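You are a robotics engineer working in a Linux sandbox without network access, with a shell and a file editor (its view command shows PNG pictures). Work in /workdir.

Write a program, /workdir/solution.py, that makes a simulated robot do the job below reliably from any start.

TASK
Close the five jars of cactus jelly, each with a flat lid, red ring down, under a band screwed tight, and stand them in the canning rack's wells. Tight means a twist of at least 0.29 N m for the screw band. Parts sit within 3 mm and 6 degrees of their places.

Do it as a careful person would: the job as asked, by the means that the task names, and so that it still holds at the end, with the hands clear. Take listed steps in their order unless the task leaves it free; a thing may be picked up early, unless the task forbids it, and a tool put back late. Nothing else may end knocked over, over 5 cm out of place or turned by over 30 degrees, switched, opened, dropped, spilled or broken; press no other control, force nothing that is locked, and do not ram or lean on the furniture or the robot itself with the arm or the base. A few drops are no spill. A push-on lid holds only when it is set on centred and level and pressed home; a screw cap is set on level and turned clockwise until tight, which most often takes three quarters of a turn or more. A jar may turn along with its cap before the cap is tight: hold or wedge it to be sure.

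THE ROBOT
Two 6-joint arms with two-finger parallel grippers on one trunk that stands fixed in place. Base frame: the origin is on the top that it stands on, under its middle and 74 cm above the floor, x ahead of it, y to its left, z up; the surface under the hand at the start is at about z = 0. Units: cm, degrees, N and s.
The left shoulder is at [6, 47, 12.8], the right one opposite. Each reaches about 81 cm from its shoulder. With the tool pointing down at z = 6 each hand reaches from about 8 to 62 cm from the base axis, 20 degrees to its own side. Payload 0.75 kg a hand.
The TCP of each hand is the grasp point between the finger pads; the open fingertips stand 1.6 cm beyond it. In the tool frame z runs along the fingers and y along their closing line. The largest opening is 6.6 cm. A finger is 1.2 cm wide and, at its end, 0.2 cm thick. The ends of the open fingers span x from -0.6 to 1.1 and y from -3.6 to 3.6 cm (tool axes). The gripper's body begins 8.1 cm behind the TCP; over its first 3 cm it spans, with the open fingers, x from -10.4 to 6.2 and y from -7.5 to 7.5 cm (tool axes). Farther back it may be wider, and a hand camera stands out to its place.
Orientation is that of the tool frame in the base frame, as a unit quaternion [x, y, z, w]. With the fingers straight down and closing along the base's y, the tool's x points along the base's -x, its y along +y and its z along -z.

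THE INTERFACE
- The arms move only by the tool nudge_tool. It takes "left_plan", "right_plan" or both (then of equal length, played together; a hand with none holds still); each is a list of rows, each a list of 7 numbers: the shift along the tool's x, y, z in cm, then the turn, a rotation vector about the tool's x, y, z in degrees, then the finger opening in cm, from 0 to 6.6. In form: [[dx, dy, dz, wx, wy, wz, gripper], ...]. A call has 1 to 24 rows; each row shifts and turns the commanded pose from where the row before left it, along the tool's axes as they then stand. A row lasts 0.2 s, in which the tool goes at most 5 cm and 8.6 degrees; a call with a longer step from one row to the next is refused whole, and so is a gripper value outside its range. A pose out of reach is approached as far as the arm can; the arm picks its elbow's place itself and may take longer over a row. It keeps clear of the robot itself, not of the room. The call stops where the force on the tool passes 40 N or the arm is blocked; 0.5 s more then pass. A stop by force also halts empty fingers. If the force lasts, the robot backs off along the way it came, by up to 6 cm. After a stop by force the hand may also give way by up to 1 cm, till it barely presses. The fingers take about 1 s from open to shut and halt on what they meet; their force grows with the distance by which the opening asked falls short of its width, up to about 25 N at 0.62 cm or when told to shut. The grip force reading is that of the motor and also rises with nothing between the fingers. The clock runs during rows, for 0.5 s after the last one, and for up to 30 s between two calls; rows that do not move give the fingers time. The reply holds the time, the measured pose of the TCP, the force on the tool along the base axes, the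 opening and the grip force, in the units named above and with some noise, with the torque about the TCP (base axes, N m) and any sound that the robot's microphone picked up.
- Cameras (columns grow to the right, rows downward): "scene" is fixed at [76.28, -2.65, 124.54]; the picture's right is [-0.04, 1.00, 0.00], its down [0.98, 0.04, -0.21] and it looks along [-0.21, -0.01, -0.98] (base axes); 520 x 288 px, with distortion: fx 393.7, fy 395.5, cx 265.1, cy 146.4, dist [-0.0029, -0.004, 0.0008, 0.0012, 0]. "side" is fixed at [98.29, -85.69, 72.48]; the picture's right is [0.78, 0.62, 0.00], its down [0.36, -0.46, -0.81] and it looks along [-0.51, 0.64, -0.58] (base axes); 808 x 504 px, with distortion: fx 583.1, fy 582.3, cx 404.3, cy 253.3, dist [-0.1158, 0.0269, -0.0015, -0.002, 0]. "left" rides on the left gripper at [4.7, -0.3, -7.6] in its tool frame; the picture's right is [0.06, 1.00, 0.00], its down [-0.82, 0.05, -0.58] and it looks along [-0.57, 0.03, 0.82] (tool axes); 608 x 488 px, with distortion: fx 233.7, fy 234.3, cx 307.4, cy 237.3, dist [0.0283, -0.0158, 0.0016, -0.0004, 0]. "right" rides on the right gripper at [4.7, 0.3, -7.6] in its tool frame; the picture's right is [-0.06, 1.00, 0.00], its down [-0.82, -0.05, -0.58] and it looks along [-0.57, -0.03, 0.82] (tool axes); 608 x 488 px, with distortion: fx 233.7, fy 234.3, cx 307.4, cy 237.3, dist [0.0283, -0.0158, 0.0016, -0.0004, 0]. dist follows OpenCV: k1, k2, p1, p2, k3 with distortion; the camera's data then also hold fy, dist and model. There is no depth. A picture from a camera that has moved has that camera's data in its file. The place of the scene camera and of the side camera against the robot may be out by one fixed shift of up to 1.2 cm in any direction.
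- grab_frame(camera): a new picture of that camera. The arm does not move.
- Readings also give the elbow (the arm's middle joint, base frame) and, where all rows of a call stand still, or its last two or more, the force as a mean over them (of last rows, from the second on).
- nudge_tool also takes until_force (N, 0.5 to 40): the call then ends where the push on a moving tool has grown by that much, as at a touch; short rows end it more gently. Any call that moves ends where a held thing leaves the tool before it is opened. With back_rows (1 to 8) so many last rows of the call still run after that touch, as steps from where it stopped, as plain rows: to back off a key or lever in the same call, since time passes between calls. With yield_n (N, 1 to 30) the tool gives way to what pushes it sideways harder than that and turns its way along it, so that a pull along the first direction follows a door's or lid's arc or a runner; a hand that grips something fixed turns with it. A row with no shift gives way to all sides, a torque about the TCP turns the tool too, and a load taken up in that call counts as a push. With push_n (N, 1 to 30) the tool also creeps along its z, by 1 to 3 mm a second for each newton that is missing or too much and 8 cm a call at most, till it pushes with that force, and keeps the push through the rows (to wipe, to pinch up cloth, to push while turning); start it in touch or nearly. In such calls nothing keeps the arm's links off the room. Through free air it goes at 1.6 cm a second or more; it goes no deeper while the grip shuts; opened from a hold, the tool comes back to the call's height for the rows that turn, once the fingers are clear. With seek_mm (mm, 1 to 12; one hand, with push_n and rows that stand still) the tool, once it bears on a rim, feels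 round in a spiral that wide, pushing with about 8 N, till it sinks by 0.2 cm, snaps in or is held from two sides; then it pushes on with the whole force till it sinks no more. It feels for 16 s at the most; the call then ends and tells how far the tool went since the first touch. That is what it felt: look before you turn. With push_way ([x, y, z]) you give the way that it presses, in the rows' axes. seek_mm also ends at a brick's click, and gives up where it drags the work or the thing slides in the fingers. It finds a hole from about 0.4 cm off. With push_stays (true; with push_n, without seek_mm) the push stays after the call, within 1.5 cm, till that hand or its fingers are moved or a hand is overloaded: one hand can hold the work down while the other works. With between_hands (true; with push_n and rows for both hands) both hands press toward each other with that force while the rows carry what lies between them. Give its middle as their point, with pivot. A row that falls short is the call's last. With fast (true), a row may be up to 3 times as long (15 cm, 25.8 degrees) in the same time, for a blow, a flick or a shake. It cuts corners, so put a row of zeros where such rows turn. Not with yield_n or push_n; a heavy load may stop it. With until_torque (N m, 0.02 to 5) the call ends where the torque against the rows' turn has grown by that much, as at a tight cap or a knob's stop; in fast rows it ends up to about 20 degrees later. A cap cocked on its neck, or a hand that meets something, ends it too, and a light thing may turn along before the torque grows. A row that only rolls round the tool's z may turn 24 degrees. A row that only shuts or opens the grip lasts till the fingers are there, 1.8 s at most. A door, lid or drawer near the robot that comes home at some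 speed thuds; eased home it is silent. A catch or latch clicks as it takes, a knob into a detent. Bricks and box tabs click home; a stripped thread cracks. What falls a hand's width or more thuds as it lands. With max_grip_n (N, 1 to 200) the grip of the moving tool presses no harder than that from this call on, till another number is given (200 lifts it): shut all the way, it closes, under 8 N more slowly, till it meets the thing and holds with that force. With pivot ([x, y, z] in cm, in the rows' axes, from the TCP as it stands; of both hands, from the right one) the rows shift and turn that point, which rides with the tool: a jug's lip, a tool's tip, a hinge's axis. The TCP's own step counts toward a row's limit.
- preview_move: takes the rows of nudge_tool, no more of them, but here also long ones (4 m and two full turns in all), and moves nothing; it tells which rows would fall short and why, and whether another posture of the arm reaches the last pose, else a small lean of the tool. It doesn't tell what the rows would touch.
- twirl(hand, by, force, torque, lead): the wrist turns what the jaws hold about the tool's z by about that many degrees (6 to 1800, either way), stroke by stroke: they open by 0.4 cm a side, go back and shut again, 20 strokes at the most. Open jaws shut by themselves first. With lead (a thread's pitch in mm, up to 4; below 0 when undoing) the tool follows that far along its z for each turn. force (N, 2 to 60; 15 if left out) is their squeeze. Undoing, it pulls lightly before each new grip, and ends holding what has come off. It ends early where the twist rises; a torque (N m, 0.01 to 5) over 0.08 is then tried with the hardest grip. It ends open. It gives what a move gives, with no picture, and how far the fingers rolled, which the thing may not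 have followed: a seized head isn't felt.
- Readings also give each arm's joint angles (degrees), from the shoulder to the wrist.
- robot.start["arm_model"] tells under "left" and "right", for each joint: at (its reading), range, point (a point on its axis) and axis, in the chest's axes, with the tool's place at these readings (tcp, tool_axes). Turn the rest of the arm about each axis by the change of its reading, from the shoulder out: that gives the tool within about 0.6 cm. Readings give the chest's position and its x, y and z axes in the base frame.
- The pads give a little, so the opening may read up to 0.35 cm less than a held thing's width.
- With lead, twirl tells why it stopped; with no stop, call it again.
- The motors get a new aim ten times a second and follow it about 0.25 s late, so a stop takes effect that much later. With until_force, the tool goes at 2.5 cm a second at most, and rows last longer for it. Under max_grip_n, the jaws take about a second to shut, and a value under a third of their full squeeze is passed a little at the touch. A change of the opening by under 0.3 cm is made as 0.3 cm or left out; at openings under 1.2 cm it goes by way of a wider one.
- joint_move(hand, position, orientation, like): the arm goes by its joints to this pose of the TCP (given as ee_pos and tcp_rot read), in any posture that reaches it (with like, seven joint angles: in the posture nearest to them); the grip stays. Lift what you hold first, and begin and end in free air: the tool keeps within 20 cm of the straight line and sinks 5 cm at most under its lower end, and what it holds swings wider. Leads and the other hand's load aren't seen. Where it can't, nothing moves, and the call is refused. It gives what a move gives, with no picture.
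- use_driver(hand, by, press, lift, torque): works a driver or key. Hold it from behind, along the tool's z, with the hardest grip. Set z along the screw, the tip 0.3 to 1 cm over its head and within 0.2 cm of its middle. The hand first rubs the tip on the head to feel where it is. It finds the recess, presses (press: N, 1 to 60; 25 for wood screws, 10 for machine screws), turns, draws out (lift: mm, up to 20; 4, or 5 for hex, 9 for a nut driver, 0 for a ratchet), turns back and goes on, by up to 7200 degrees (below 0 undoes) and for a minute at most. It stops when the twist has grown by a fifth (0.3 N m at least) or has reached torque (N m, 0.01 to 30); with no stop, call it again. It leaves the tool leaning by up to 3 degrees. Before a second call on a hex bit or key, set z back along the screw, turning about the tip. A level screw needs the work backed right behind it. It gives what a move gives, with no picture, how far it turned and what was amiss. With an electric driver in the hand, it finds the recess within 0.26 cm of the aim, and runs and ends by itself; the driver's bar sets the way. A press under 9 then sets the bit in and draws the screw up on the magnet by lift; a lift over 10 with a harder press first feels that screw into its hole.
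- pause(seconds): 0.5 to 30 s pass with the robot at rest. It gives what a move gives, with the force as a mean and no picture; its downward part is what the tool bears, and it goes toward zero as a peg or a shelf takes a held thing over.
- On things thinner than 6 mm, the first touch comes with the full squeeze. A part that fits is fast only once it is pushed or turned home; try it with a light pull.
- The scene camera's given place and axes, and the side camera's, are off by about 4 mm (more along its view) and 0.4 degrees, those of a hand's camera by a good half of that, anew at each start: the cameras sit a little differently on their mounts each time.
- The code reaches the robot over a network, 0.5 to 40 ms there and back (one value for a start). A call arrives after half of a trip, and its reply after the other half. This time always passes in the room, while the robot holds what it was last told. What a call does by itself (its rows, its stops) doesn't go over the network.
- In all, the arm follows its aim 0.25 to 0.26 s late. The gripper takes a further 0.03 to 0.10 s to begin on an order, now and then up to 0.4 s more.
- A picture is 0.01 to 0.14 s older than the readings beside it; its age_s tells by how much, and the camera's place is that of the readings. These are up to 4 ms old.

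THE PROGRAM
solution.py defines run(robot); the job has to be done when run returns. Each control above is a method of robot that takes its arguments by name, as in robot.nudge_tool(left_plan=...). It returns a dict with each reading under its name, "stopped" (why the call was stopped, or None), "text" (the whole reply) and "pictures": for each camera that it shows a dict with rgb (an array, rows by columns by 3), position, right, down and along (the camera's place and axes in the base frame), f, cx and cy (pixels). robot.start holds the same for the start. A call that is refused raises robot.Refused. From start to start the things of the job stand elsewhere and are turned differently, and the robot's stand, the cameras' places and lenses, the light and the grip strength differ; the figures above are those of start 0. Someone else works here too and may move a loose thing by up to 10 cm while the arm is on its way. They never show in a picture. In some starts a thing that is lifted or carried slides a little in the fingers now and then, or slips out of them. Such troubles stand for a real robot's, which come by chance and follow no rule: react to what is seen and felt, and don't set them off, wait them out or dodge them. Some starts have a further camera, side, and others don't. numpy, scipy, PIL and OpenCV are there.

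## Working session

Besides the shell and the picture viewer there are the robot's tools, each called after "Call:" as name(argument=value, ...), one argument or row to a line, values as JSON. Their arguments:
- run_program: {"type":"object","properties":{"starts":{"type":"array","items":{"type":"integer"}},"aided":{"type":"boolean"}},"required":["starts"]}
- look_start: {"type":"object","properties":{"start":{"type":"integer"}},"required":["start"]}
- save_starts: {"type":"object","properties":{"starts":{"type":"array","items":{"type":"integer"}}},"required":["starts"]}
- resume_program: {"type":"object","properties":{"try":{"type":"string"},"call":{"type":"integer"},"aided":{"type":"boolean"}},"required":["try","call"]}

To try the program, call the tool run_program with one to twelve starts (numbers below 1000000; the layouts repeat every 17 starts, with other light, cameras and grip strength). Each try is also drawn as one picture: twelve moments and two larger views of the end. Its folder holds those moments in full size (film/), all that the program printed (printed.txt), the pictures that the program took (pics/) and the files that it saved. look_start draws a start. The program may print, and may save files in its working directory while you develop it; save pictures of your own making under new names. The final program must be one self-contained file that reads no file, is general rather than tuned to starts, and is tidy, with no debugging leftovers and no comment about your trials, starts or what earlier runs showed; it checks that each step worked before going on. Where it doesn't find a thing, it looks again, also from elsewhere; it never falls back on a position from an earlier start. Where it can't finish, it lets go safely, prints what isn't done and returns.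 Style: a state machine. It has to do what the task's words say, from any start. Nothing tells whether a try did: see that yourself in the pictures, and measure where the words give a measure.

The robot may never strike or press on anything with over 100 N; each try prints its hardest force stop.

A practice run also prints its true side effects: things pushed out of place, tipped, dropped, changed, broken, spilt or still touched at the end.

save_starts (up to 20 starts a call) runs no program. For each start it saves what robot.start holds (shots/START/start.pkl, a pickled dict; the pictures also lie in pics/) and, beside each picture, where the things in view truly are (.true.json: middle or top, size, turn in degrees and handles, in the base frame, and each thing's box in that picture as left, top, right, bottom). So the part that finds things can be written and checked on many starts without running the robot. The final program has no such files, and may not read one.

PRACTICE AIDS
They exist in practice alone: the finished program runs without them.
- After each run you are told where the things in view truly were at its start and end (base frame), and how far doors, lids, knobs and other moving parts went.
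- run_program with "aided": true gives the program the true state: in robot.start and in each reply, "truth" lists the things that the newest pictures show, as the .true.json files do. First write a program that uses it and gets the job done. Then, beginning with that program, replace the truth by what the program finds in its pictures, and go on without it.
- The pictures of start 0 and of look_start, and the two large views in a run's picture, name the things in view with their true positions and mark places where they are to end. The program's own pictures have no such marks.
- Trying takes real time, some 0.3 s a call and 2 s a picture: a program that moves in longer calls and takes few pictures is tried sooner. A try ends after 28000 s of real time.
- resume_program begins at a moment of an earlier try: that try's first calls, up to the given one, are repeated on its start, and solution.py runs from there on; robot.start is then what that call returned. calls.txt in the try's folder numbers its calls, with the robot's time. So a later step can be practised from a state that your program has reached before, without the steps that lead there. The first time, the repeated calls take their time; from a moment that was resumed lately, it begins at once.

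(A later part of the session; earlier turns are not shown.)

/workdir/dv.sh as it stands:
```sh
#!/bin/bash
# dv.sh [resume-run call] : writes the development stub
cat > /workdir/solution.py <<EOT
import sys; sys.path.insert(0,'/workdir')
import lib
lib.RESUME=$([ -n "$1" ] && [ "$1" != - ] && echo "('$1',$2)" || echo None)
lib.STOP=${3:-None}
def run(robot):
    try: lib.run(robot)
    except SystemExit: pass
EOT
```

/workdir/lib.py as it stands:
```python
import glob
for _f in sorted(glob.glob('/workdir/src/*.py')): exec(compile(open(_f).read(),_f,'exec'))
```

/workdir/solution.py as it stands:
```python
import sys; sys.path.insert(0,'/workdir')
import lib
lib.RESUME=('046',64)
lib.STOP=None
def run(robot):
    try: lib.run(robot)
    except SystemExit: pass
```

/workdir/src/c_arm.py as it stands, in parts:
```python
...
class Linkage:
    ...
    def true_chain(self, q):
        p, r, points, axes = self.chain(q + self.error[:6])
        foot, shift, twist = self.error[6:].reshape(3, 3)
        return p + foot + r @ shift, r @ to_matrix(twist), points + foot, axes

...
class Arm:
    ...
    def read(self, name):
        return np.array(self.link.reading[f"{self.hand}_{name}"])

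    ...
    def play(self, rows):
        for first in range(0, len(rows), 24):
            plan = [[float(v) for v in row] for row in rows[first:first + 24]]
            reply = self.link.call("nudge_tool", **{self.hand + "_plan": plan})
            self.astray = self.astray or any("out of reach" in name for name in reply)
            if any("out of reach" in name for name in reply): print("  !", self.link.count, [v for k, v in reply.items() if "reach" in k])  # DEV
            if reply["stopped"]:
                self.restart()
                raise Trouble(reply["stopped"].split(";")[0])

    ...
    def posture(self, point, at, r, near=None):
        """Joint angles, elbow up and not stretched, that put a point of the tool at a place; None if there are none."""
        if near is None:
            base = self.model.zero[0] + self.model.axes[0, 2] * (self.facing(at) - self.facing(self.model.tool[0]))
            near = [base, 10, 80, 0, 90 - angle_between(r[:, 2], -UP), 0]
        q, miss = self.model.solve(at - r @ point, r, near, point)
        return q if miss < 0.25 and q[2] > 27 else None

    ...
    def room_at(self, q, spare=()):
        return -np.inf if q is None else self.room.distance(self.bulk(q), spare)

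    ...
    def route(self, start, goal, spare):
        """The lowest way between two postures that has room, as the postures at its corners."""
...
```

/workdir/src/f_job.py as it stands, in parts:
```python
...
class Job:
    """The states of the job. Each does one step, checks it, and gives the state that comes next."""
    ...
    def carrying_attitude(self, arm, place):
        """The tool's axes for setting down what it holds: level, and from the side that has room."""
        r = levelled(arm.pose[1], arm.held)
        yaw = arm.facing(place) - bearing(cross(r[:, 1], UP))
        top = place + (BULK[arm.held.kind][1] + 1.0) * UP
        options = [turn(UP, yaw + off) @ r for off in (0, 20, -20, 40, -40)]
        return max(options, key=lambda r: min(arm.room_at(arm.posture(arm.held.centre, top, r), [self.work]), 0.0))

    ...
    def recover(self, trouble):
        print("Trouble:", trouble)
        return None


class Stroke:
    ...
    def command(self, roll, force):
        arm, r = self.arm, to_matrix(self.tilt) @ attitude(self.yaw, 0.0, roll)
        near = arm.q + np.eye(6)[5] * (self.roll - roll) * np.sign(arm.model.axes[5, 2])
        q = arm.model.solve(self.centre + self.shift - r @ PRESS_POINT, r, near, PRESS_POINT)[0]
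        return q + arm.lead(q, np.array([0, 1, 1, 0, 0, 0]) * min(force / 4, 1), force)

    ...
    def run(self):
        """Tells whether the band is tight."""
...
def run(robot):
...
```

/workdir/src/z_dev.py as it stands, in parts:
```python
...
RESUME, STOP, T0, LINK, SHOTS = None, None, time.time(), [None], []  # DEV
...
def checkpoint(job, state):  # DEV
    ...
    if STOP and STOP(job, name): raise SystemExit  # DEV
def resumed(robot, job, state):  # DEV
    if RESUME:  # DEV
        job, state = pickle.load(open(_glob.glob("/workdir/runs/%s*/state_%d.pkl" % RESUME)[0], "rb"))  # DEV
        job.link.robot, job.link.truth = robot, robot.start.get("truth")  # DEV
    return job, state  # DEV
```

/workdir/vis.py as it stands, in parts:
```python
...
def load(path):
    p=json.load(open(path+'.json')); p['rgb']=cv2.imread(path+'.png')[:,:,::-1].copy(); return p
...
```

```bash
cd /workdir && cat src/f_job.py
```

```text
# ---------------------------------------------------------------- the job

JAR_HEIGHT, CLOSED_HEIGHT = BULK["jar"][1], BULK["closed jar"][1]
JAR_WEIGHT = 4.0
NECK_GRIP = 1.4  # below the mouth
BODY_GRIP, BODY_CHORD = 6.4, 0.78  # above the foot, and short of the axis
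HANGING_LEAN, ENTRY_LEAN = 17.0, 10.0  # a closed jar's lean in the fingers, and as it enters its ring
BODY_PITCH = 45.0
PRESS_POINT, PRESS_OPENING = np.array([0.2, 0.0, TIP_Z]), 6.25
# Views for calibration: ahead, aside, distance, pitch, roll and yaw.
VIEWS = [(-6, -6, 28, 0, 0, 0), (-4, 6, 26, 0, 60, 0), (0, 0, 24, 5, 130, 0), (0, -3, 24, 10, 60, 0), (8, 0, 26, 30, 0, 0),
         (0, -3, 24, 15, -60, 0), (-2, 2, 24, 5, -130, 0), (-3, -2, 22, 22, -55, 35), (-2, -3, 22, 28, 0, -30)]


class Grip:
    """Where a point of the tool goes, counted from the top of a part, and how the tool is turned."""

    def __init__(self, point, offset, r):
        self.point, self.offset, self.r = point, offset, r
        self.ahead = cross(r[:, 1], UP)


def lid_grips(yaw):
    """A lid is wider than the hand opens, so the fingers' corners take it just short of its middle."""
    for off, pitch in itertools.product((0, 20, -20, 40, -40), (20, 28, 36, 43)):
        yield Grip(CORNER, -0.5 * heading(yaw + off) - 0.6 * UP, attitude(yaw + off, pitch))


def band_grips(yaw, normal):
    """A band is pinched by its wall."""
    for off, pitch, side in itertools.product((0, 25, -25, 50, -50), (15, 3, 27), (1, -1)):
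        r = swing(UP, normal) @ attitude(yaw + off, pitch)
        yield Grip(PAD, -side * 3.25 * r[:, 1] - (0.55 - 0.5 * np.sin(pitch * RADIAN)) * normal, r)


def neck_grip(yaw, pitch):
    return Grip(PAD, -NECK_GRIP * UP, attitude(yaw, pitch))


def body_grip(yaw, pitch=BODY_PITCH):
    """A closed jar is wider than the hand opens, too."""
    return Grip(CORNER, (BODY_GRIP - CLOSED_HEIGHT) * UP - BODY_CHORD * heading(yaw), attitude(yaw, pitch))


def levelled(r, held):
    """The tool's axes, turned so that what it holds is level."""
    return swing(r @ held.normal, UP) @ r


def seen_well(part):
    return part.quality > 0.4 and part.shown > 0.3


class Job:
    """The states of the job. Each does one step, checks it, and gives the state that comes next."""

    def __init__(self, robot):
        self.link, self.room = Link(robot), Room(Shot(robot.start["pictures"]["scene"]))
        self.left, self.right = (Arm(self.link, hand, self.room) for hand in ("left", "right"))
        self.station = None  # the spot of the mat where the jars are closed
        self.work, self.tight = None, False  # the jar that stands there
        self.stowed = {}  # the closed jars, by their wells

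    # ------------------------------------------------------------ looking

    def scene(self):
        return Shot(self.link.call("grab_frame", camera="scene")["pictures"]["scene"])

    def domain(self, arm):
        """The fixture that an arm takes its parts from, and their kinds."""
        return (self.room.mat, ("lid", "band")) if arm is self.left else (self.room.board, ("jar",))

    def notice(self, arm, shot):
        """Takes note of the loose parts that a picture shows near by."""
        kinds = self.domain(arm)[1]
        self.room.hide_card(shot)
        found = parts_in(shot, kinds, USUAL_TOP[kinds[0]])
        taken = [jar for jar in (self.work, *self.stowed.values()) if jar]
        return [self.room.learn(part) for part in found if size(part.centre - shot.origin) < 40 and part.shown > 0.55
                and all(apart(part.centre, jar.centre) > 6 for jar in taken)]

    def loose(self, kind):
        return [part for part in self.room.of_kind(kind) if part is not self.work]

    def search(self, arm, kind, count):
        """Looks over an arm's side of the top, from place after place, till enough parts of a kind are known."""
        fixture, kinds = self.domain(arm)
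        for ahead, aside in ((0, 0), (8, -9), (8, 9), (-10, 9), (-10, -9), (0, -22), (0, 22)):
            if len(self.loose(kind)) >= count:
                return
            self.notice(arm, arm.view(fixture.world([ahead, aside, USUAL_TOP[kinds[0]]]), 22, 15))

    def calibrate(self, arm):
        """Learns the errors of an arm's readings, and brings it into the scene camera's frame by the rack."""
        room, (fixture, kinds) = self.room, self.domain(arm)
        axes = turn(UP, arm.facing(fixture.origin))
        middle = at_height(arm.shoulder, USUAL_TOP[kinds[0]]) + min(apart(arm.shoulder, fixture.origin), 45) * axes[:, 0]
        shots = [arm.view(middle + axes @ [ahead, aside, 0], *pose, study_fingers=True) for ahead, aside, *pose in VIEWS]
        for shot in shots:
            room.hide_card(shot)
        adjust(arm, shots, kinds)
        rack = room.rack
        for distance, pitch in ((24, 25), (20, 46)) if arm is self.right else ((25, 35),):
            shot = arm.view(at_height(rack.origin, WELL_HEIGHT), distance, pitch)
            rack = find_rack(shot, rack, 4.0)
            for k, well in wells_in(shot, rack).items():
                arm.note(shot, ("well", k), WELL_HEIGHT, well)
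        places = arm.model.calibrate()
        wells = {key[1]: at for key, at in places.items() if key[0] == "well"}
        if len(wells) < 3:
            raise Trouble("the rack's wells are not seen")
        rack = rack_through(wells, np.ones(len(wells)), rack)
        shift = room.rack.origin - rack.origin
        arm.model.error[6:9] += shift
        room.rack = Spot(*room.rack.origin[:2], rack.yaw)
        for key, at in places.items():
            if key[0] in kinds:
                room.learn(Part(key[0], at + shift))
        log("calibrated", arm.hand, len(arm.model.sightings), arm.model.error, arm.model.fitness, len(wells), rack.yaw)  # DEV

    def examine(self, arm, shot, part):
        """Finds a part again in a picture from close by. Where it is gone, notes what is seen instead."""
        found = locate(shot, part.kind, part.centre, part.normal, 2.5, 1.5, 8.0)
        self.room.forget(part)
        tell(self, "examine", found)  # DEV
        if seen_well(found) and kind_by_colour(shot, found.centre, found.normal) in (part.kind, None):
            return self.room.learn(found)
        self.notice(arm, shot)
        raise Trouble(f"the {part.kind} is not where it was")

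    def check_hold(self, arm):
        """Measures how a part sits in the fingers; gives the picture, with the part masked."""
        shot, guess = arm.look(), arm.carried
        found = locate(shot, guess.kind, guess.centre, guess.normal, 1.2, 0.8, 10.0)
        log("hold", found.kind, "q %.2f %.2f" % (found.quality, found.shown), "moved", found.centre - guess.centre, "%.1f" % angle_between(found.normal, guess.normal), "w", arm.width)  # DEV
        tell(self, "hold", found)  # DEV
        if not seen_well(found):
            raise Trouble(f"the {guess.kind} does not sit in the fingers as it should")
        p, r = shot.tool
        arm.held = found.moved(-r.T @ p, r.T)
        shot.hide(found.outline(), 4)
        return shot

    # ------------------------------------------------------------ planning

    def room_for(self, arm, part, grip, spare=(), back=0.0):
        """How much room an arm has in a grip, and on the last bit of the way to it."""
        at = part.centre + grip.offset
        return min(arm.room_at(arm.posture(grip.point, at + way * (UP - grip.ahead), grip.r), (part, *spare)) for way in {0.0, back})

    def best_grip(self, arm, parts, grips, spare=()):
        """The first of these parts and its grips that has enough room, or else the one with the most."""
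        tried = []
        for part in parts:
            for grip in grips(part):
                tried.append((self.room_for(arm, part, grip, spare, 3.0), part, grip))
                if tried[-1][0] > 0.75 * BERTH:
                    return part, grip
        gap, part, grip = max(tried, key=lambda option: option[0], default=(-1, None, None))
        if gap < 0:
            raise Trouble(f"the {arm.hand} hand has no room to take the next part" if tried else "a part is missing")
        return part, grip

    def jar_in(self, well):
        return Part("closed jar", at_height(wells_of(self.room.rack)[well], RACK_FLOOR + CLOSED_HEIGHT))

    def room_round(self, jar, others):
        """How much room the right hand has at a closed jar, if these others stand about."""
        arm, known = self.right, self.room.parts
        self.room.parts = others
        in_rack = apart(jar.centre, self.room.rack.origin) < RACK_RADIUS
        grip = body_grip(arm.facing(jar.centre), BODY_PITCH + in_rack * (HANGING_LEAN - ENTRY_LEAN))
        gap = self.room_for(arm, jar, grip, (self.room.rack,), 2.0)
        self.room.parts = known
        return gap

    def next_well(self):
        """The free well that has room now and, once it is filled, is least in the way."""
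        free = [k for k in range(WELLS) if k not in self.stowed]
        standing = self.loose("jar") + list(self.stowed.values())

        def merit(k):
            jar = self.jar_in(k)
            later = [self.jar_in(other) for other in free if other != k]
            if later:
                later.append(Part("closed jar", self.station + CLOSED_HEIGHT * UP))
            gaps = [self.room_round(jar, standing)] + [self.room_round(other, [jar]) + 0.5 for other in later]
            return min(BERTH, *gaps) + 0.01 * apart(jar.centre, self.right.shoulder)

        return max(free, key=merit)

    def station_merit(self, spot):
        jar = Part("closed jar", spot + CLOSED_HEIGHT * UP)
        grip = body_grip(self.right.facing(spot))
        if self.right.posture(CORNER, jar.centre + 1.5 * grip.ahead, grip.r) is None or \
                self.left.posture(PAD, jar.centre + 7 * UP, attitude(self.left.facing(spot))) is None:
            return -np.inf
        wells = sorted(map(self.jar_in, range(WELLS)), key=lambda other: apart(other.centre, self.right.shoulder))
        gap = self.room_round(jar, wells[1:])
        lids = sorted(apart(lid.centre, spot) for lid in self.room.of_kind("lid")) + [np.inf] * 2
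        bands = sum(apart(band.centre, spot) < 8.5 for band in self.room.of_kind("band"))
        return min(gap, 2 * (lids[0] - 6.5), lids[1] - 10.5, 1.5 * BERTH) - 0.6 * bands + 0.2 * min(self.room.mat.inside(spot, MAT_SIZE), 6.0)

    def free_spot(self, arm, fixture, extent, away_from):
        """The spot of a fixture with the most room round it."""
        spots = fixture.world(box(*np.outer(np.array(extent) / 2 - 4.6, [-1, 1]), (MAT_TOP, MAT_TOP)))
        others = [part.centre for part in self.room.parts] + away_from
        return max(spots, key=lambda spot: min(11.0, *(apart(spot, at) for at in others)) - 0.03 * abs(apart(spot, arm.shoulder) - 42))

    # ------------------------------------------------------------ getting ready

    def survey(self):
        for arm in (self.right, self.left):
            arm.park()
        self.room.fit(self.scene())
        for arm in (self.left, self.right):
            self.calibrate(arm)
            for kind in self.domain(arm)[1]:
                self.search(arm, kind, WELLS)
            arm.park()
        return self.choose_station

    def choose_station(self):
        """The jars are closed near the corner of the mat that both hands reach; the mat keeps them from turning."""
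        corner = np.array([4.8, 4.8, 0.0]) - np.array([*MAT_SIZE, 0.0]) / 2
        spots = [self.room.mat.world(corner + [x, y, MAT_TOP]) for x in np.arange(0, 9, 1.2) for y in np.arange(0, 8, 1.2)]
        self.station = max(spots, key=self.station_merit)
        log("station", self.station, self.station_merit(self.station), [(p.kind, p.centre.round()) for p in self.room.parts])  # DEV
        return self.next_jar

    def next_jar(self):
        if len(self.stowed) == WELLS:
            return self.finish
        for band in self.loose("band"):
            if apart(band.centre, self.station) < 8.5:
                return partial(self.take_band, band, self.put_band_aside)
        crowded = any(apart(lid.centre, self.station) < 14 for lid in self.loose("lid"))
        return self.take_lid if crowded and not self.left.held else self.take_jar

    def put_band_aside(self):
        arm = self.left
        spot = self.free_spot(arm, self.room.mat, MAT_SIZE, [self.station, self.station + 2 * EY])
        top, r = spot + BULK["band"][1] * UP, self.carrying_attitude(arm, spot)
        arm.travel(arm.held.centre, top + 3 * UP, r)
        arm.put(arm.held.centre, top + 0.1 * UP, step=0.7)
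        arm.let_go(2.2)
        arm.shift(4 * UP)
        self.room.learn(Part("band", top))
        return self.next_jar

    # ------------------------------------------------------------ the open jar

    def take_jar(self):
        arm = self.right
        self.left.park()
        self.search(arm, "jar", 1)
        pitches = [pitch for pitch in (40, 45, 35, 50) if arm.posture(
            PAD, self.station + 11 * UP, attitude(arm.facing(self.station), pitch)) is not None]
        jars = sorted(self.loose("jar"), key=lambda jar: apart(jar.centre, self.room.rack.origin))
        jar, grip = self.best_grip(arm, jars, lambda jar: (neck_grip(arm.facing(jar.centre), pitch) for pitch in pitches))
        jar = self.examine(arm, arm.view(jar.centre, 16, 22), jar)
        at = jar.centre + grip.offset
        arm.travel(PAD, at - 3 * grip.ahead + 3 * UP, grip.r)
        arm.put(PAD, at - 2 * grip.ahead, step=1.0, exact=0.06)
        arm.look()  # DEV
        arm.put(PAD, at, step=0.5)
        if not 6.1 < arm.fingers(5.6) < 6.56:
            raise Trouble("the fingers have missed the jar's neck")
        self.room.forget(jar)
        arm.hold(Part("jar", jar.centre))
        arm.load = JAR_WEIGHT
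        arm.shift(3 * UP, step=1.0)
        arm.look()  # DEV
        return self.bring_jar

    def carrying_attitude(self, arm, place):
        """The tool's axes for setting down what it holds: level, and from the side that has room."""
        r = levelled(arm.pose[1], arm.held)
        yaw = arm.facing(place) - bearing(cross(r[:, 1], UP))
        top = place + (BULK[arm.held.kind][1] + 1.0) * UP
        options = [turn(UP, yaw + off) @ r for off in (0, 20, -20, 40, -40)]
        return max(options, key=lambda r: min(arm.room_at(arm.posture(arm.held.centre, top, r), [self.work]), 0.0))

    def bring_jar(self):
        arm = self.right
        top, r = self.station + JAR_HEIGHT * UP, self.carrying_attitude(arm, self.station)
        ahead = heading(arm.facing(top))
        arm.travel(arm.held.centre, top + 3 * UP, r)
        arm.look()  # DEV
        arm.put(arm.held.centre, top + 0.6 * UP, step=0.8, exact=0.15)
        arm.put(arm.held.centre, top - 0.25 * UP, step=0.25, learn=False)
        arm.load = 0.0
        arm.shift(0.1 * UP, learn=False)
        arm.let_go()
        arm.shift(-2.5 * ahead, step=0.6, learn=False)
        arm.shift(3 * (UP - ahead))
        self.work, self.tight = self.room.learn(Part("jar", top)), False
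        arm.park()
        return self.inspect_station

    # ------------------------------------------------------------ closing it

    def inspect_station(self):
        """Sees how far the jar at the station has got, and whether the last part sits right."""
        arm, jar = self.left, self.work
        if not arm.held:
            arm.fingers(OPEN)
        shot = arm.view(jar.centre, 14, 20)
        if arm.held:
            shot.hide(arm.carried.outline(), 4)
        tops = parts_in(shot, ("jar", "lid", "band"), jar.centre[2] + 0.4)
        tops = [top for top in tops if apart(top.centre, jar.centre) < 12 and abs(top.centre[2] - jar.centre[2]) < 2.5]
        if not tops:
            raise Trouble("the jar is not seen at the station")
        top = min(tops, key=lambda top: apart(top.centre, jar.centre))
        off, rise = apart(top.centre, jar.centre), top.centre[2] - jar.centre[2]
        log("station shows", top.kind, "off %.2f rise %.2f lean %.1f" % (off, rise, top.lean))  # DEV
        tell(self, "top", top)  # DEV
        if top.kind == "jar":
            jar.centre = top.centre
            return self.set_lid if arm.held else self.take_lid
        if top.kind == "lid":
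            return self.take_band if off < 0.3 and top.lean < 4 else partial(self.take_lid, top)
        if top.lean > 6 or off > 0.8:
            return partial(self.take_band, top)
        jar.centre = at_height(top.centre, jar.centre[2])
        return self.take_closed_jar if self.tight and rise < 0.75 else partial(self.tighten, top)

    def choose(self, kind, part, grips):
        """The given part, or else the loose one nearest to the station, and a grip on it."""
        self.left.fingers(OPEN)
        if part is None:
            self.search(self.left, kind, 1)
        parts = [part] if part else sorted(self.loose(kind), key=lambda part: apart(part.centre, self.station))
        on_jar = [self.work] if part and self.work and apart(part.centre, self.work.centre) < 4 else []
        return *self.best_grip(self.left, parts, grips, on_jar), on_jar

    def take_lid(self, lid=None):
        arm = self.left
        lid, grip, spare = self.choose("lid", lid, lambda lid: lid_grips(arm.facing(lid.centre)))
        arm.travel(CORNER, lid.centre - 1.5 * grip.ahead + 3.4 * UP, grip.r)
        lid = self.examine(arm, arm.look(), lid)
        arm.put(CORNER, lid.centre + grip.offset - 1.2 * grip.ahead, step=1.2, exact=0.07)
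        lid = self.examine(arm, arm.look(), lid)
        arm.put(CORNER, lid.centre + grip.offset, step=0.4, exact=0.1)
        if not 6.0 < arm.fingers(5.7) < 6.56:
            raise Trouble("the fingers have missed the lid")
        self.room.forget(lid)
        arm.hold(lid)
        arm.shift(3 * UP, step=1.0)
        self.check_hold(arm)
        return self.set_lid if self.work else self.take_jar

    def over_jar(self, kind, height):
        """Brings the held part's top to a height over the jar, which shows a top of this kind; gives that top."""
        arm, top = self.left, self.work.centre
        r = self.carrying_attitude(arm, top)
        arm.travel(arm.held.centre, top + (height + 3.0) * UP + 1.5 * cross(r[:, 1], UP), r, exact=0.2)
        found = locate(self.check_hold(arm), kind, top, UP, 1.0, 0.4, 2.0)
        log("under it", found.centre - top, "q %.2f %.2f" % (found.quality, found.shown))  # DEV
        if not seen_well(found):
            raise Trouble("the jar is not where it was")
        top = at_height(found.centre, top[2])
        arm.put(arm.held.centre, top + (height + 1.0) * UP, levelled(arm.aim[1], arm.held), step=1.0, exact=0.06)
        arm.put(arm.held.centre, top + height * UP, step=0.35, exact=0.06)

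    def set_lid(self):
        arm = self.left
        self.over_jar("jar", 0.45)
        arm.let_go()
        arm.shift(-1.2 * cross(arm.aim[1][:, 1], UP), step=0.4, learn=False)
        arm.shift(3 * UP)
        return self.inspect_station

    def take_band(self, band=None, then=None):
        arm = self.left
        band, grip, spare = self.choose("band", band, lambda band: band_grips(arm.facing(band.centre), band.normal))
        arm.travel(CORNER, band.centre + 4.5 * UP + grip.ahead, grip.r)
        band = self.examine(arm, arm.look(), band)
        arm.opening = 2.6
        band, grip = self.best_grip(arm, [band], lambda band: band_grips(arm.facing(band.centre), band.normal), spare)
        arm.travel(PAD, band.centre + grip.offset + 2 * band.normal, grip.r, (band, *spare), exact=0.12)
        arm.put(PAD, band.centre + grip.offset, step=0.6, exact=0.08)
        if not 0.4 < arm.fingers(0.0) < 1.3:
            raise Trouble("the fingers have missed the band's wall")
        self.room.forget(band)
        arm.hold(band)
        arm.shift(3 * UP, step=1.0)
        self.check_hold(arm)
        return then or self.set_band

    def set_band(self):
        arm = self.left
        self.over_jar("lid", 1.2)
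        arm.let_go(2.0)
        arm.shift(3 * UP, step=1.0)
        self.tight = False
        return self.inspect_station

    def tighten(self, band):
        """One stroke of the wrist, with the fingertips pressed on the band's flange."""
        self.tight = Stroke(self.left, band, self.work).run()
        return self.inspect_station

    # ------------------------------------------------------------ standing it in the rack

    def take_closed_jar(self):
        arm, well = self.right, self.next_well()
        self.left.park()
        self.check_rack(well)
        band = locate(arm.view(self.work.centre, 17, 40), "band", self.work.centre + (CLOSED_HEIGHT - JAR_HEIGHT) * UP, UP, 2.5, 0.8, 2.0)
        tell(self, "closed", band)  # DEV
        if not seen_well(band):
            raise Trouble("the closed jar is not where it was")
        jar, grip = Part("closed jar", band.centre), body_grip(arm.facing(band.centre))
        at, aside = jar.centre + grip.offset, grip.r[:, 1]
        arm.travel(CORNER, at - 3.5 * grip.ahead + 2 * UP, grip.r, [self.work])
        arm.put(CORNER, at - 1.5 * grip.ahead, step=1.0, exact=0.08)
        seen = locate(arm.look(), "closed jar", jar.centre, UP, 0.8, 0.5, 2.0); log("side", seen.centre - jar.centre, seen.normal, seen.quality, seen.shown)  # DEV
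        arm.put(CORNER, at, step=0.3)
        edge, tip = jar.foot + BULK["jar"][0] * grip.ahead, turn(aside, HANGING_LEAN)
        arm.put(CORNER, edge + turn(aside, HANGING_LEAN + 3) @ (at - edge), step=0.25, learn=False)
        if not 6.4 < arm.fingers(5.7) < 6.6:
            log("w", arm.width)  # DEV
            raise Trouble("the fingers have missed the closed jar")
        self.room.forget(self.work)
        arm.hold(jar.moved(edge - tip @ edge, tip))
        arm.load = JAR_WEIGHT
        arm.shift(0.8 * UP, step=0.4)
        self.check_hold(arm)
        self.work = None
        return partial(self.stow, well)

    def check_rack(self, well):
        """Measures the rack from where the hand will come to this well."""
        arm, room = self.right, self.room
        shot = arm.view(wells_of(room.rack)[well], 19, 35)
        for jar in self.stowed.values():
            shot.hide(jar.outline(), 3)
        wells = wells_in(shot, room.rack, [k for k in range(WELLS) if k not in self.stowed])
        if well not in wells:
            raise Trouble("the well is not seen")
        before = wells_of(room.rack)[well]  # DEV
        room.rack = rack_through({k: ring.centre for k, ring in wells.items()},
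                                 [ring.quality * (2 if k == well else 1) for k, ring in wells.items()], room.rack)
        log("well", well, wells_of(room.rack)[well], "moved", wells_of(room.rack)[well] - before, "own", wells[well].centre - wells_of(room.rack)[well], {k: round(w.quality, 2) for k, w in wells.items()})  # DEV

    def stow(self, well):
        """The jar goes into its ring leaning as it hangs, and is righted as it sinks."""
        arm, ring = self.right, wells_of(self.room.rack)[well]
        ahead, aside = turn(UP, arm.facing(ring)).T[:2]

        def pose(depth, lean):
            """Below the entry lean the hand turns no further: the ring swivels the jar between the fingers."""
            axis, r = turn(aside, max(lean, ENTRY_LEAN)) @ UP, attitude(arm.facing(ring), BODY_PITCH)
            r = swing(r @ arm.held.normal, axis) @ r
            return CORNER, ring + turn(aside, min(lean - ENTRY_LEAN, 0)) @ (r @ (CORNER - arm.held.foot) - depth * axis), r

        arm.travel(*pose(-4.0, HANGING_LEAN - 2))
        self.check_hold(arm)
        arm.put(*pose(-1.3, ENTRY_LEAN), step=0.7, spin_step=1.5, exact=0.07)
        self.check_hold(arm); tell(self, "over", arm.carried, True); log("foot", arm.carried.foot - ring)  # DEV
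        arm.put(*pose(1.2, ENTRY_LEAN), step=0.4, learn=False)
        tell(self, "in", arm.carried, True); log("F", arm.read("contact_force"))  # DEV
        arm.put(*pose(2.2, ENTRY_LEAN / 2), step=0.3, learn=False)
        arm.load = 0.0
        arm.put(*pose(2.8, 1.0), step=0.3, learn=False)
        tell(self, "down", arm.carried, True); log("F", arm.read("contact_force"))  # DEV
        arm.let_go()
        arm.shift(-1.0 * ahead - 0.3 * UP, step=0.3, learn=False)
        arm.shift(-2.0 * ahead + 1.0 * UP, step=0.7)
        self.stowed[well] = self.room.learn(self.jar_in(well))
        return partial(self.inspect_well, well)

    def inspect_well(self, well):
        jar = self.stowed[well]
        band = locate(self.right.view(jar.centre, 15, 30), "band", jar.centre, UP, 2.0, 1.5, 8.0)
        log("in well", well, band.centre - jar.centre, "lean %.1f q %.2f" % (band.lean, band.quality))  # DEV
        tell(self, "stowed", band)  # DEV
        return self.next_jar

    # ------------------------------------------------------------ the end, and troubles

    def finish(self):
        for arm in (self.right, self.left):
            arm.park()
        return None

    def recover(self, trouble):
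        print("Trouble:", trouble)
        return None


class Stroke:
    """Turns a band by friction: the open fingertips press on its flange while the wrist rolls."""

    FIRST, LAST = -162.0, 160.0

    def __init__(self, arm, band, jar):
        self.arm, self.centre, self.yaw, self.jar = arm, band.centre, arm.facing(band.centre), jar
        self.roll, self.force, self.shift, self.tilt = self.FIRST, 0.0, np.zeros(3), np.zeros(3)

    def command(self, roll, force):
        arm, r = self.arm, to_matrix(self.tilt) @ attitude(self.yaw, 0.0, roll)
        near = arm.q + np.eye(6)[5] * (self.roll - roll) * np.sign(arm.model.axes[5, 2])
        q = arm.model.solve(self.centre + self.shift - r @ PRESS_POINT, r, near, PRESS_POINT)[0]
        return q + arm.lead(q, np.array([0, 1, 1, 0, 0, 0]) * min(force / 4, 1), force)

    def step(self, by, force):
        """Rolls on, then trims the pose by what is felt. Gives the twist against the roll."""
        arm, count = self.arm, max(2, int(abs(by) / 8) + 1)
        commands = [self.command(self.roll + by * k / count, self.force + (force - self.force) * k / count) for k in range(1, count + 1)]
        arm.send(commands + commands[-1:] * 3)
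        self.roll, self.force = self.roll + by, force
        (p, r), torque = arm.pose, arm.read("ft_torque")
        self.miss = p + r @ PRESS_POINT - self.centre
        self.tilt += 0.3 * r[:, 0] * (torque @ r[:, 0])
        self.shift = np.r_[self.shift[:2] - 0.3 * self.miss[:2], self.miss[2]]
        log("  roll %4d %2d" % (self.roll, force), "e", self.miss, "F", arm.read("contact_force"), "T", torque @ r, angles(self))  # DEV
        return -float(torque @ r[:, 2])

    def run(self):
        """Tells whether the band is tight."""
        arm = self.arm
        arm.travel(PRESS_POINT, self.centre + 4 * UP, attitude(self.yaw, 0.0, self.FIRST - 6))
        arm.put(PRESS_POINT, self.centre + 3 * UP, attitude(self.yaw, 0.0, self.FIRST), spin_step=3.0, exact=0.15)
        idle = -float(arm.read("ft_torque") @ arm.pose[1][:, 2])
        band = locate(arm.look(), "band", self.centre, UP, 1.0, 0.5, 3.0)
        log("idle", idle, "band", band.centre - self.centre, band.quality)  # DEV
        if not seen_well(band):
            raise Trouble("the band is not where it was")
        self.centre = band.centre
        arm.fingers(PRESS_OPENING)
        arm.put(PRESS_POINT, self.centre + 0.6 * UP, step=0.8, exact=0.05)
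        arm.put(PRESS_POINT, self.centre, step=0.2, learn=False)
        self.step(0, 8)
        self.step(0, 18)
        twists = []
        while self.roll < self.LAST and size(self.miss[:2]) < 0.4 and len(twists) < 9:
            twist = self.step(min(10 if twists else 30, self.LAST - self.roll), 28 if twists else 18) - idle
            if twists or twist > 0.14:
                twists.append(twist)
        self.step(0, 0)
        arm.put(PRESS_POINT, self.centre + 3 * UP, attitude(self.yaw, 0.0, self.roll), step=1.0)
        log("twists", np.array(twists))  # DEV
        return len(twists) >= 7 and np.median(twists[-5:]) > 0.26


def run(robot):
    job = Job(robot)
    state = job.survey
    job, state = resumed(robot, job, state)  # DEV
    while state:
        checkpoint(job, state)  # DEV
        try:
            state = state()
        except Trouble as trouble:
            state = job.recover(trouble)
```

```bash
cd /workdir && python3 - <<'EOF'
import re
s=open('src/f_job.py').read()
old=s[s.index('def run(robot):'):]
new='''def run(robot):
    job = Job(robot)
    job.run(job.survey)
'''
s=s.replace(old,new)
s=s.replace('''    # ------------------------------------------------------------ looking
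''','''    def run(self, state):
        while state:
            checkpoint(self, state)  # DEV
            try:
                state = state()
            except Trouble as trouble:
                state = self.recover(trouble)

    # ------------------------------------------------------------ looking
''',1)
open('src/f_job.py','w').write(s)
s=open('src/z_dev.py').read()
old=s[s.index('def resumed('):]
new='''def dev_run(robot):  # DEV
    if not RESUME: return run(robot)  # DEV
    job, state = pickle.load(open(_glob.glob("/workdir/runs/%s*/state_%d.pkl" % RESUME)[0], "rb"))  # DEV
    job.link.robot, job.link.truth = robot, robot.start.get("truth")  # DEV
    job.run(state)  # DEV
'''
s=s.replace(old,new)
open('src/z_dev.py','w').write(s)
EOF
sed -i 's/lib.run(robot)/lib.dev_run(robot)/' dv.sh; ./dv.sh 046 64; cat solution.py; cat runs/046*/printed.txt | cut -c1-250 | tail -30
```

```text
import sys; sys.path.insert(0,'/workdir')
import lib
lib.RESUME=('046',64)
lib.STOP=None
def run(robot):
    try: lib.dev_run(robot)
    except SystemExit: pass
0 == survey t 0 real 0
24 calibrated left 53 [ 0.    0.45 -0.11 -3.   -1.24 -0.76 -0.95 -0.14  0.36 -0.13  0.13 -0.1   0.15 -0.16  0.01] [0.32 0.28 0.27 0.27 0.35] 5 22.285365265711487
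48 calibrated right 30 [ 0.    0.36 -0.41 -2.24 -0.18  3.84 -0.17  1.68  0.06  0.02  0.13  0.05 -0.11 -0.14  0.07] [0.23 0.18 0.25 0.14 0.12] 4 20.80695085465501
49 == choose_station t 108 real 90
49 station [37.06 17.92  1.  ] 3.3600000000000003 [('band', array([38., 17.,  3.])), ('band', array([34., 28.,  3.])), ('band', array([47., 44.,  3.])), ('band', array([36., 38.,  3.])), ('lid', array([48., 23.,  3.])), ('lid', array([57., 50.,  3.])
49 == next_jar t 108 real 91
49 == take_band t 108 real 91
52 examine band [37.64 17.65  2.55] lean 2.1 q 0.64 1.00 | true [37.4, 16.8, 1.8] d [ 0.25  0.88 -0.08] tilt 0
58 hold band q 0.82 0.57 moved [-0.12  0.25  0.23] 2.1 w 0.83
58 hold band [37.56 17.84  5.78] lean 4.1 q 0.82 0.57 | true [37.4, 17.0, 5.0] d [ 0.2   0.89 -0.04] tilt 3
58 == put_band_aside t 120 real 102
64 == next_jar t 129 real 112
64 == take_lid t 129 real 112
66 examine lid [48.2  23.56  2.63] lean 0.6 q 0.71 0.80 | true [48.1, 22.6, 2.4] d [0.1  0.96 0.05] tilt 0
69 examine lid [47.77 23.95  1.99] lean 4.2 q 0.30 0.61 | true [48.1, 22.6, 3.0] d [-0.34  1.36 -1.19] tilt 21
Trouble: the lid is not where it was
```

Call:
resume_program(
  try="046_start3",
  call=64,
  aided=true,
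)

```text
start 3: the program ran to its end; ended at 174 s after 35 calls; force stops 0; side effects: cj jar4 is still touched; cj lid4 is still touched; picture: runs/048_start3/film.png
truly, at the start (base frame, cm): canning rack middle [52.1, -4.1, 1.9], turned 3.0 degrees; jelly jar middle [50.8, -49.0, 5.8], turned 145.0 degrees; flat lid middle [59.4, 18.0, 2.4], turned 93.0 degrees; jelly jar middle [61.6, -28.0, 5.8], turned 7.0 degrees; flat lid middle [58.8, 28.4, 2.4], turned 93.0 degrees; jelly jar middle [61.4, -47.4, 5.8], turned 71.0 degrees; flat lid middle [58.3, 38.8, 2.4], turned 93.0 degrees; jelly jar middle [34.2, -26.4, 5.8], turned 8.0 degrees; flat lid middle [57.7, 49.2, 2.4], turned 93.0 degrees; jelly jar middle [46.3, -23.2, 5.8], turned 15.0 degrees; flat lid middle [48.1, 22.6, 2.4], turned 93.0 degrees; screw band middle [37.4, 16.8, 1.8], turned 93.0 degrees; screw band middle [34.0, 27.2, 1.8], turned -111.0 degrees; screw band middle [36.3, 37.6, 1.8], turned 93.0 degrees; screw band middle [32.9, 47.8, 1.8], turned 4.0 degrees; screw band middle [47.0, 43.4, 1.8], turned 93.0 degrees
truly, at the end (base frame, cm): canning rack middle [52.1, -4.1, 1.9], turned 3.0 degrees; jelly jar middle [50.8, -49.0, 5.8], turned 145.0 degrees; flat lid middle [59.4, 18.0, 2.4], turned 93.0 degrees; jelly jar middle [61.6, -28.0, 5.8], turned 7.0 degrees; flat lid middle [58.8, 28.4, 2.4], turned 93.0 degrees; jelly jar middle [61.4, -47.4, 5.8], turned 71.0 degrees; flat lid middle [58.3, 38.8, 2.4], turned 93.0 degrees; jelly jar middle [34.2, -26.4, 5.8], turned 8.0 degrees; flat lid middle [57.7, 49.2, 2.4], turned 93.0 degrees; jelly jar middle [36.8, 16.4, 8.0], turned 40.0 degrees; flat lid middle [37.5, 46.4, 24.1], turned 150.0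 degrees; screw band middle [45.6, 31.6, 1.8], turned 119.0 degrees; screw band middle [34.0, 27.2, 1.8], turned -111.0 degrees; screw band middle [36.3, 37.6, 1.8], turned 93.0 degrees; screw band middle [32.9, 47.8, 1.8], turned 4.0 degrees; screw band middle [47.0, 43.4, 1.8], turned 93.0 degrees
64 == take_lid t 129 real 0
67 examine lid [48.24 23.6   2.61] lean 0.6 q 0.82 1.00 | true [48.1, 22.6, 2.4] d [0.13 1.   0.03] tilt 0
71 examine lid [48.26 23.56  2.6 ] lean 0.6 q 0.72 1.00 | true [48.1, 22.6, 2.4] d [0.16 0.96 0.02] tilt 0
80 hold lid q 0.77 0.93 moved [ 0.27 -0.07  0.07] 0.2 w 6.37
80 hold lid [48.54 23.54  5.85] lean 0.5 q 0.77 0.93 | true [48.4, 22.5, 5.6] d [0.14 1.04 0.07] tilt 0
80 == take_jar t 144 real 17
83 examine jar [ 46.63 -22.12  10.48] lean 1.1 q 0.83 1.00 | true [46.3, -23.2, 5.8] d [ 0.36  1.17 -0.12] tilt 0
95 == bring_jar t 162 real 43
Trouble: stopped in row 7 (right hand): the arm was blocked
```

View /workdir/runs/048_start3/film.png

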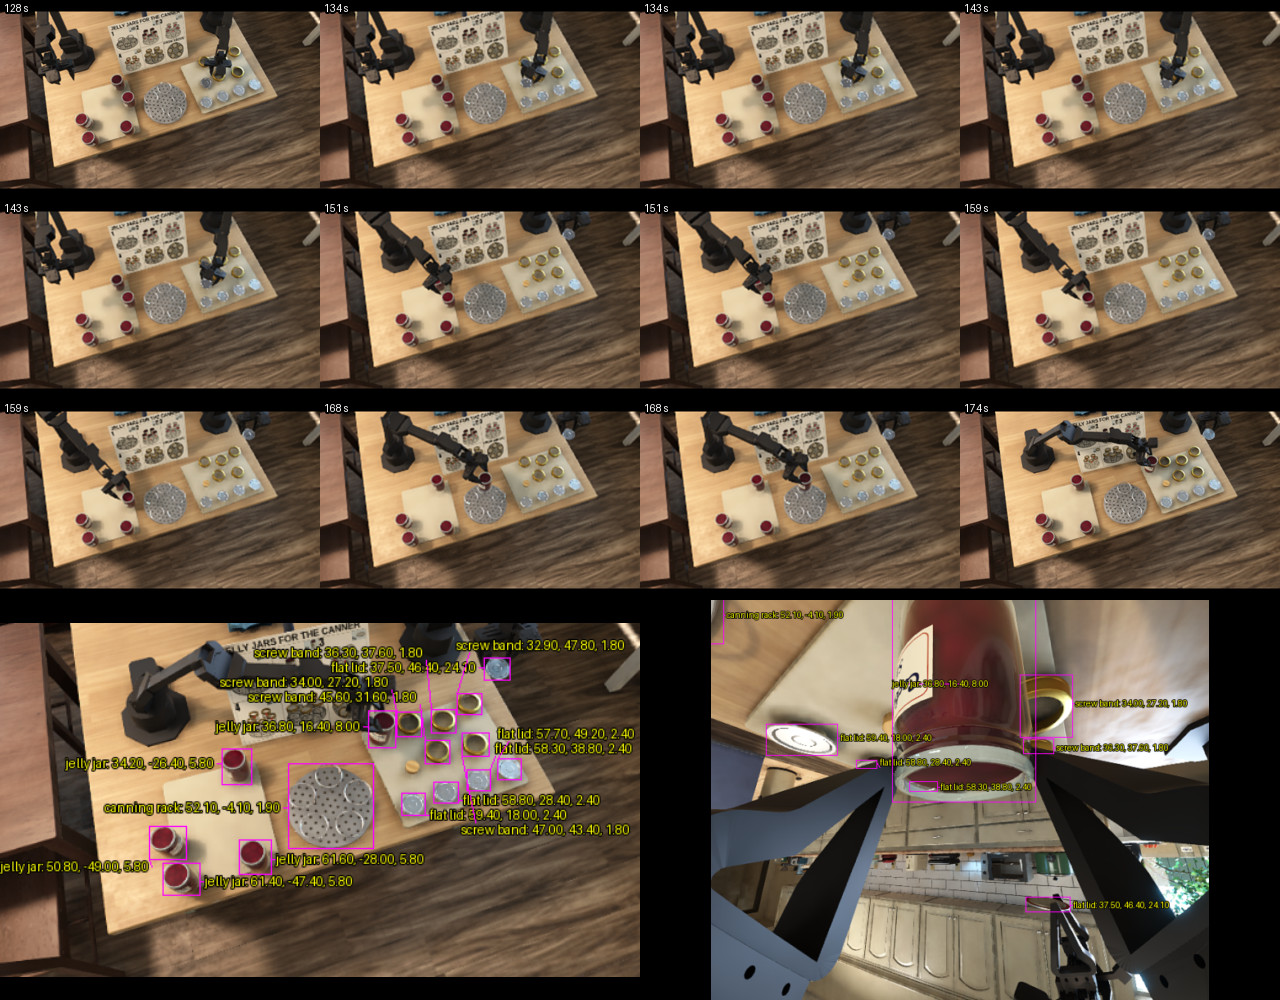

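```bash
cd /workdir && ls runs/048_start3 runs/048_start3/pics; tail -12 runs/048_start3/calls.txt | cut -c1-400; cat mont.py
```

```text
runs/048_start3:
calls.txt
film
film.png
pics
printed.txt
shots.pkl
solution.py
state_64.pkl
state_80.pkl
state_95.pkl

runs/048_start3/pics:
086_left.json
086_left.png
091_left.json
091_left.png
101_left.json
101_left.png
105_right.json
105_right.png
114_right.json
114_right.png
118_right.json
118_right.png
88 157.2 s nudge_tool
89 157.9 s nudge_tool
90 158.6 s nudge_tool
91 158.7 s grab_frame
92 160.2 s nudge_tool
93 161.1 s nudge_tool
94 162.5 s nudge_tool
95 162.5 s grab_frame
96 164.6 s nudge_tool
97 168.1 s nudge_tool
98 171.7 s nudge_tool
99 173.7 s nudge_tool
import sys,glob,cv2,numpy as np
# mont.py run cols scale [crop=x0,y0,x1,y1] names...
run=sorted(glob.glob('/workdir/runs/%s*'%sys.argv[1]))[-1]; cols=int(sys.argv[2]); sc=float(sys.argv[3]); names=sys.argv[4:]
crop=None
if names and names[0].startswith('crop='): crop=list(map(int,names[0][5:].split(','))); names=names[1:]
fs=[]
for n in names or ['']:
    fs+=[f for f in sorted(glob.glob(run+'/pics/*%s*.png'%n)) if n or '/000_' not in f]
ims=[]
for f in fs:
    im=cv2.imread(f)
    if crop: im=im[crop[1]:crop[3],crop[0]:crop[2]]
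    im=cv2.resize(im,None,fx=sc,fy=sc,interpolation=cv2.INTER_CUBIC if sc>1 else cv2.INTER_AREA)
    cv2.putText(im,f.split('/')[-1][:-4],(3,14),0,0.5,(0,255,0),1); ims.append(im)
H=max(i.shape[0] for i in ims);W=max(i.shape[1] for i in ims)
out=np.zeros((H*((len(ims)+cols-1)//cols),W*cols,3),np.uint8)
for k,i in enumerate(ims): out[k//cols*H:k//cols*H+i.shape[0],k%cols*W:k%cols*W+i.shape[1]]=i
cv2.imwrite('/workdir/w/a.png',out); print(len(ims),out.shape)
```

```bash
cd /workdir && ls runs/048_start3/film; python3 - <<'EOF'
import pickle,lib,numpy as np
from lib import *
job,state=pickle.load(open('runs/048_start3/state_95.pkl','rb'))
arm=job.right
print(job.room.card.origin,job.room.card.yaw, job.station)
top,r=job.station+JAR_HEIGHT*UP, job.carrying_attitude(arm,job.station)
print(r, arm.held.centre, arm.held.normal)
g=arm.posture(arm.held.centre,top+3*UP,r); print(g, arm.room_at(g))
cs=arm.route(arm.q,g,())
for c in cs: print(c, arm.room_at(c), arm.model.true_chain(c)[0])
print(arm.model.limits)
EOF
```

```text
00_128s.png
01_134s.png
02_134s.png
03_143s.png
04_143s.png
05_151s.png
06_151s.png
07_159s.png
08_159s.png
09_168s.png
10_168s.png
11_174s.png
[27.2 -0.6  0. ] 0.625 [37.06 17.92  1.  ]
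[[-0.33 -0.9   0.28]
 [-0.69  0.43  0.58]
 [-0.65 -0.   -0.76]] [-0.27 -0.13  0.48] [-0.65 -0.   -0.76]
[63.62 51.22 34.46  2.7  54.37 -4.88] 1.979263558231926
[ 28.76   1.3  115.99   6.63  23.51 -10.1 ] 4.635287986486222 [ 45.96 -22.46  13.47]
[ 28.77  -2.56 109.58   5.38  33.77  -8.68] 5.433541162160568 [ 45.96 -22.46  18.84]
[63.6  46.95 32.93  2.69 60.18 -4.86] 2.6722315525035114 [36.07 16.16 18.8 ]
[63.62 51.22 34.46  2.7  54.37 -4.88] 1.979263558231926 [36.71 17.51 13.8 ]
[[-175.  175.]
 [-104.   70.]
 [   2.  178.]
 [-175.  175.]
 [-105.  126.]
 [-175.  175.]]
```

```bash
cd /workdir && python3 -c "
import cv2
im=cv2.imread('runs/048_start3/film/11_174s.png'); print(im.shape)
cv2.imwrite('w/a.png',cv2.resize(im,None,fx=2,fy=2,interpolation=cv2.INTER_CUBIC))"; tail -5 runs/048_start3/printed.txt
```

```text
(400, 640, 3)
80 hold lid [48.54 23.54  5.85] lean 0.5 q 0.77 0.93 | true [48.4, 22.5, 5.6] d [0.14 1.04 0.07] tilt 0
80 == take_jar t 144 real 17
83 examine jar [ 46.63 -22.12  10.48] lean 1.1 q 0.83 1.00 | true [46.3, -23.2, 5.8] d [ 0.36  1.17 -0.12] tilt 0
95 == bring_jar t 162 real 43
Trouble: stopped in row 7 (right hand): the arm was blocked
```

View /workdir/w/a.png

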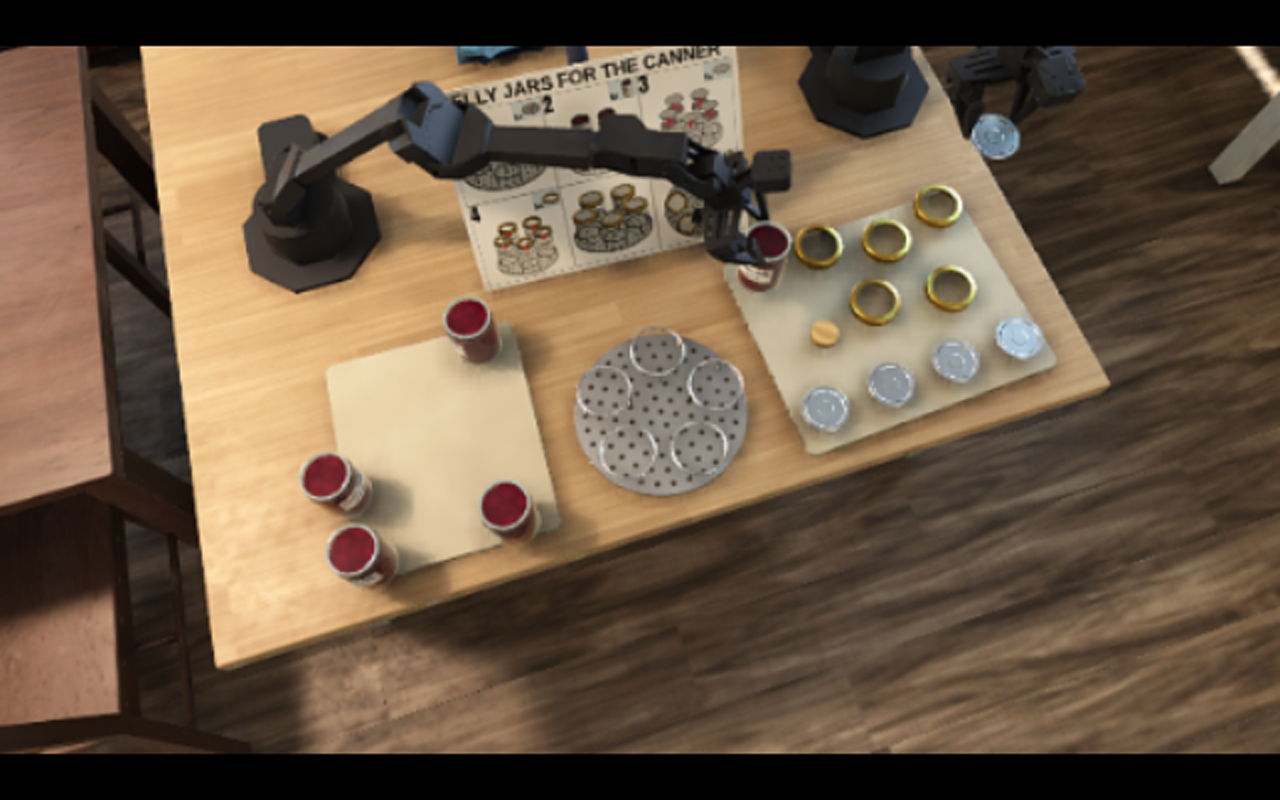

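```bash
cd /workdir && python3 - <<'EOF'
s=open('src/c_arm.py').read()
s=s.replace('''            if reply["stopped"]:
''','''            if reply["stopped"]: print("  ! stop", self.link.count, reply["text"], "command", self.command[0], "rows", np.array(plan))  # DEV
            if reply["stopped"]:
''')
open('src/c_arm.py','w').write(s)
EOF
./dv.sh 048 95
```

```text
(no output)
```

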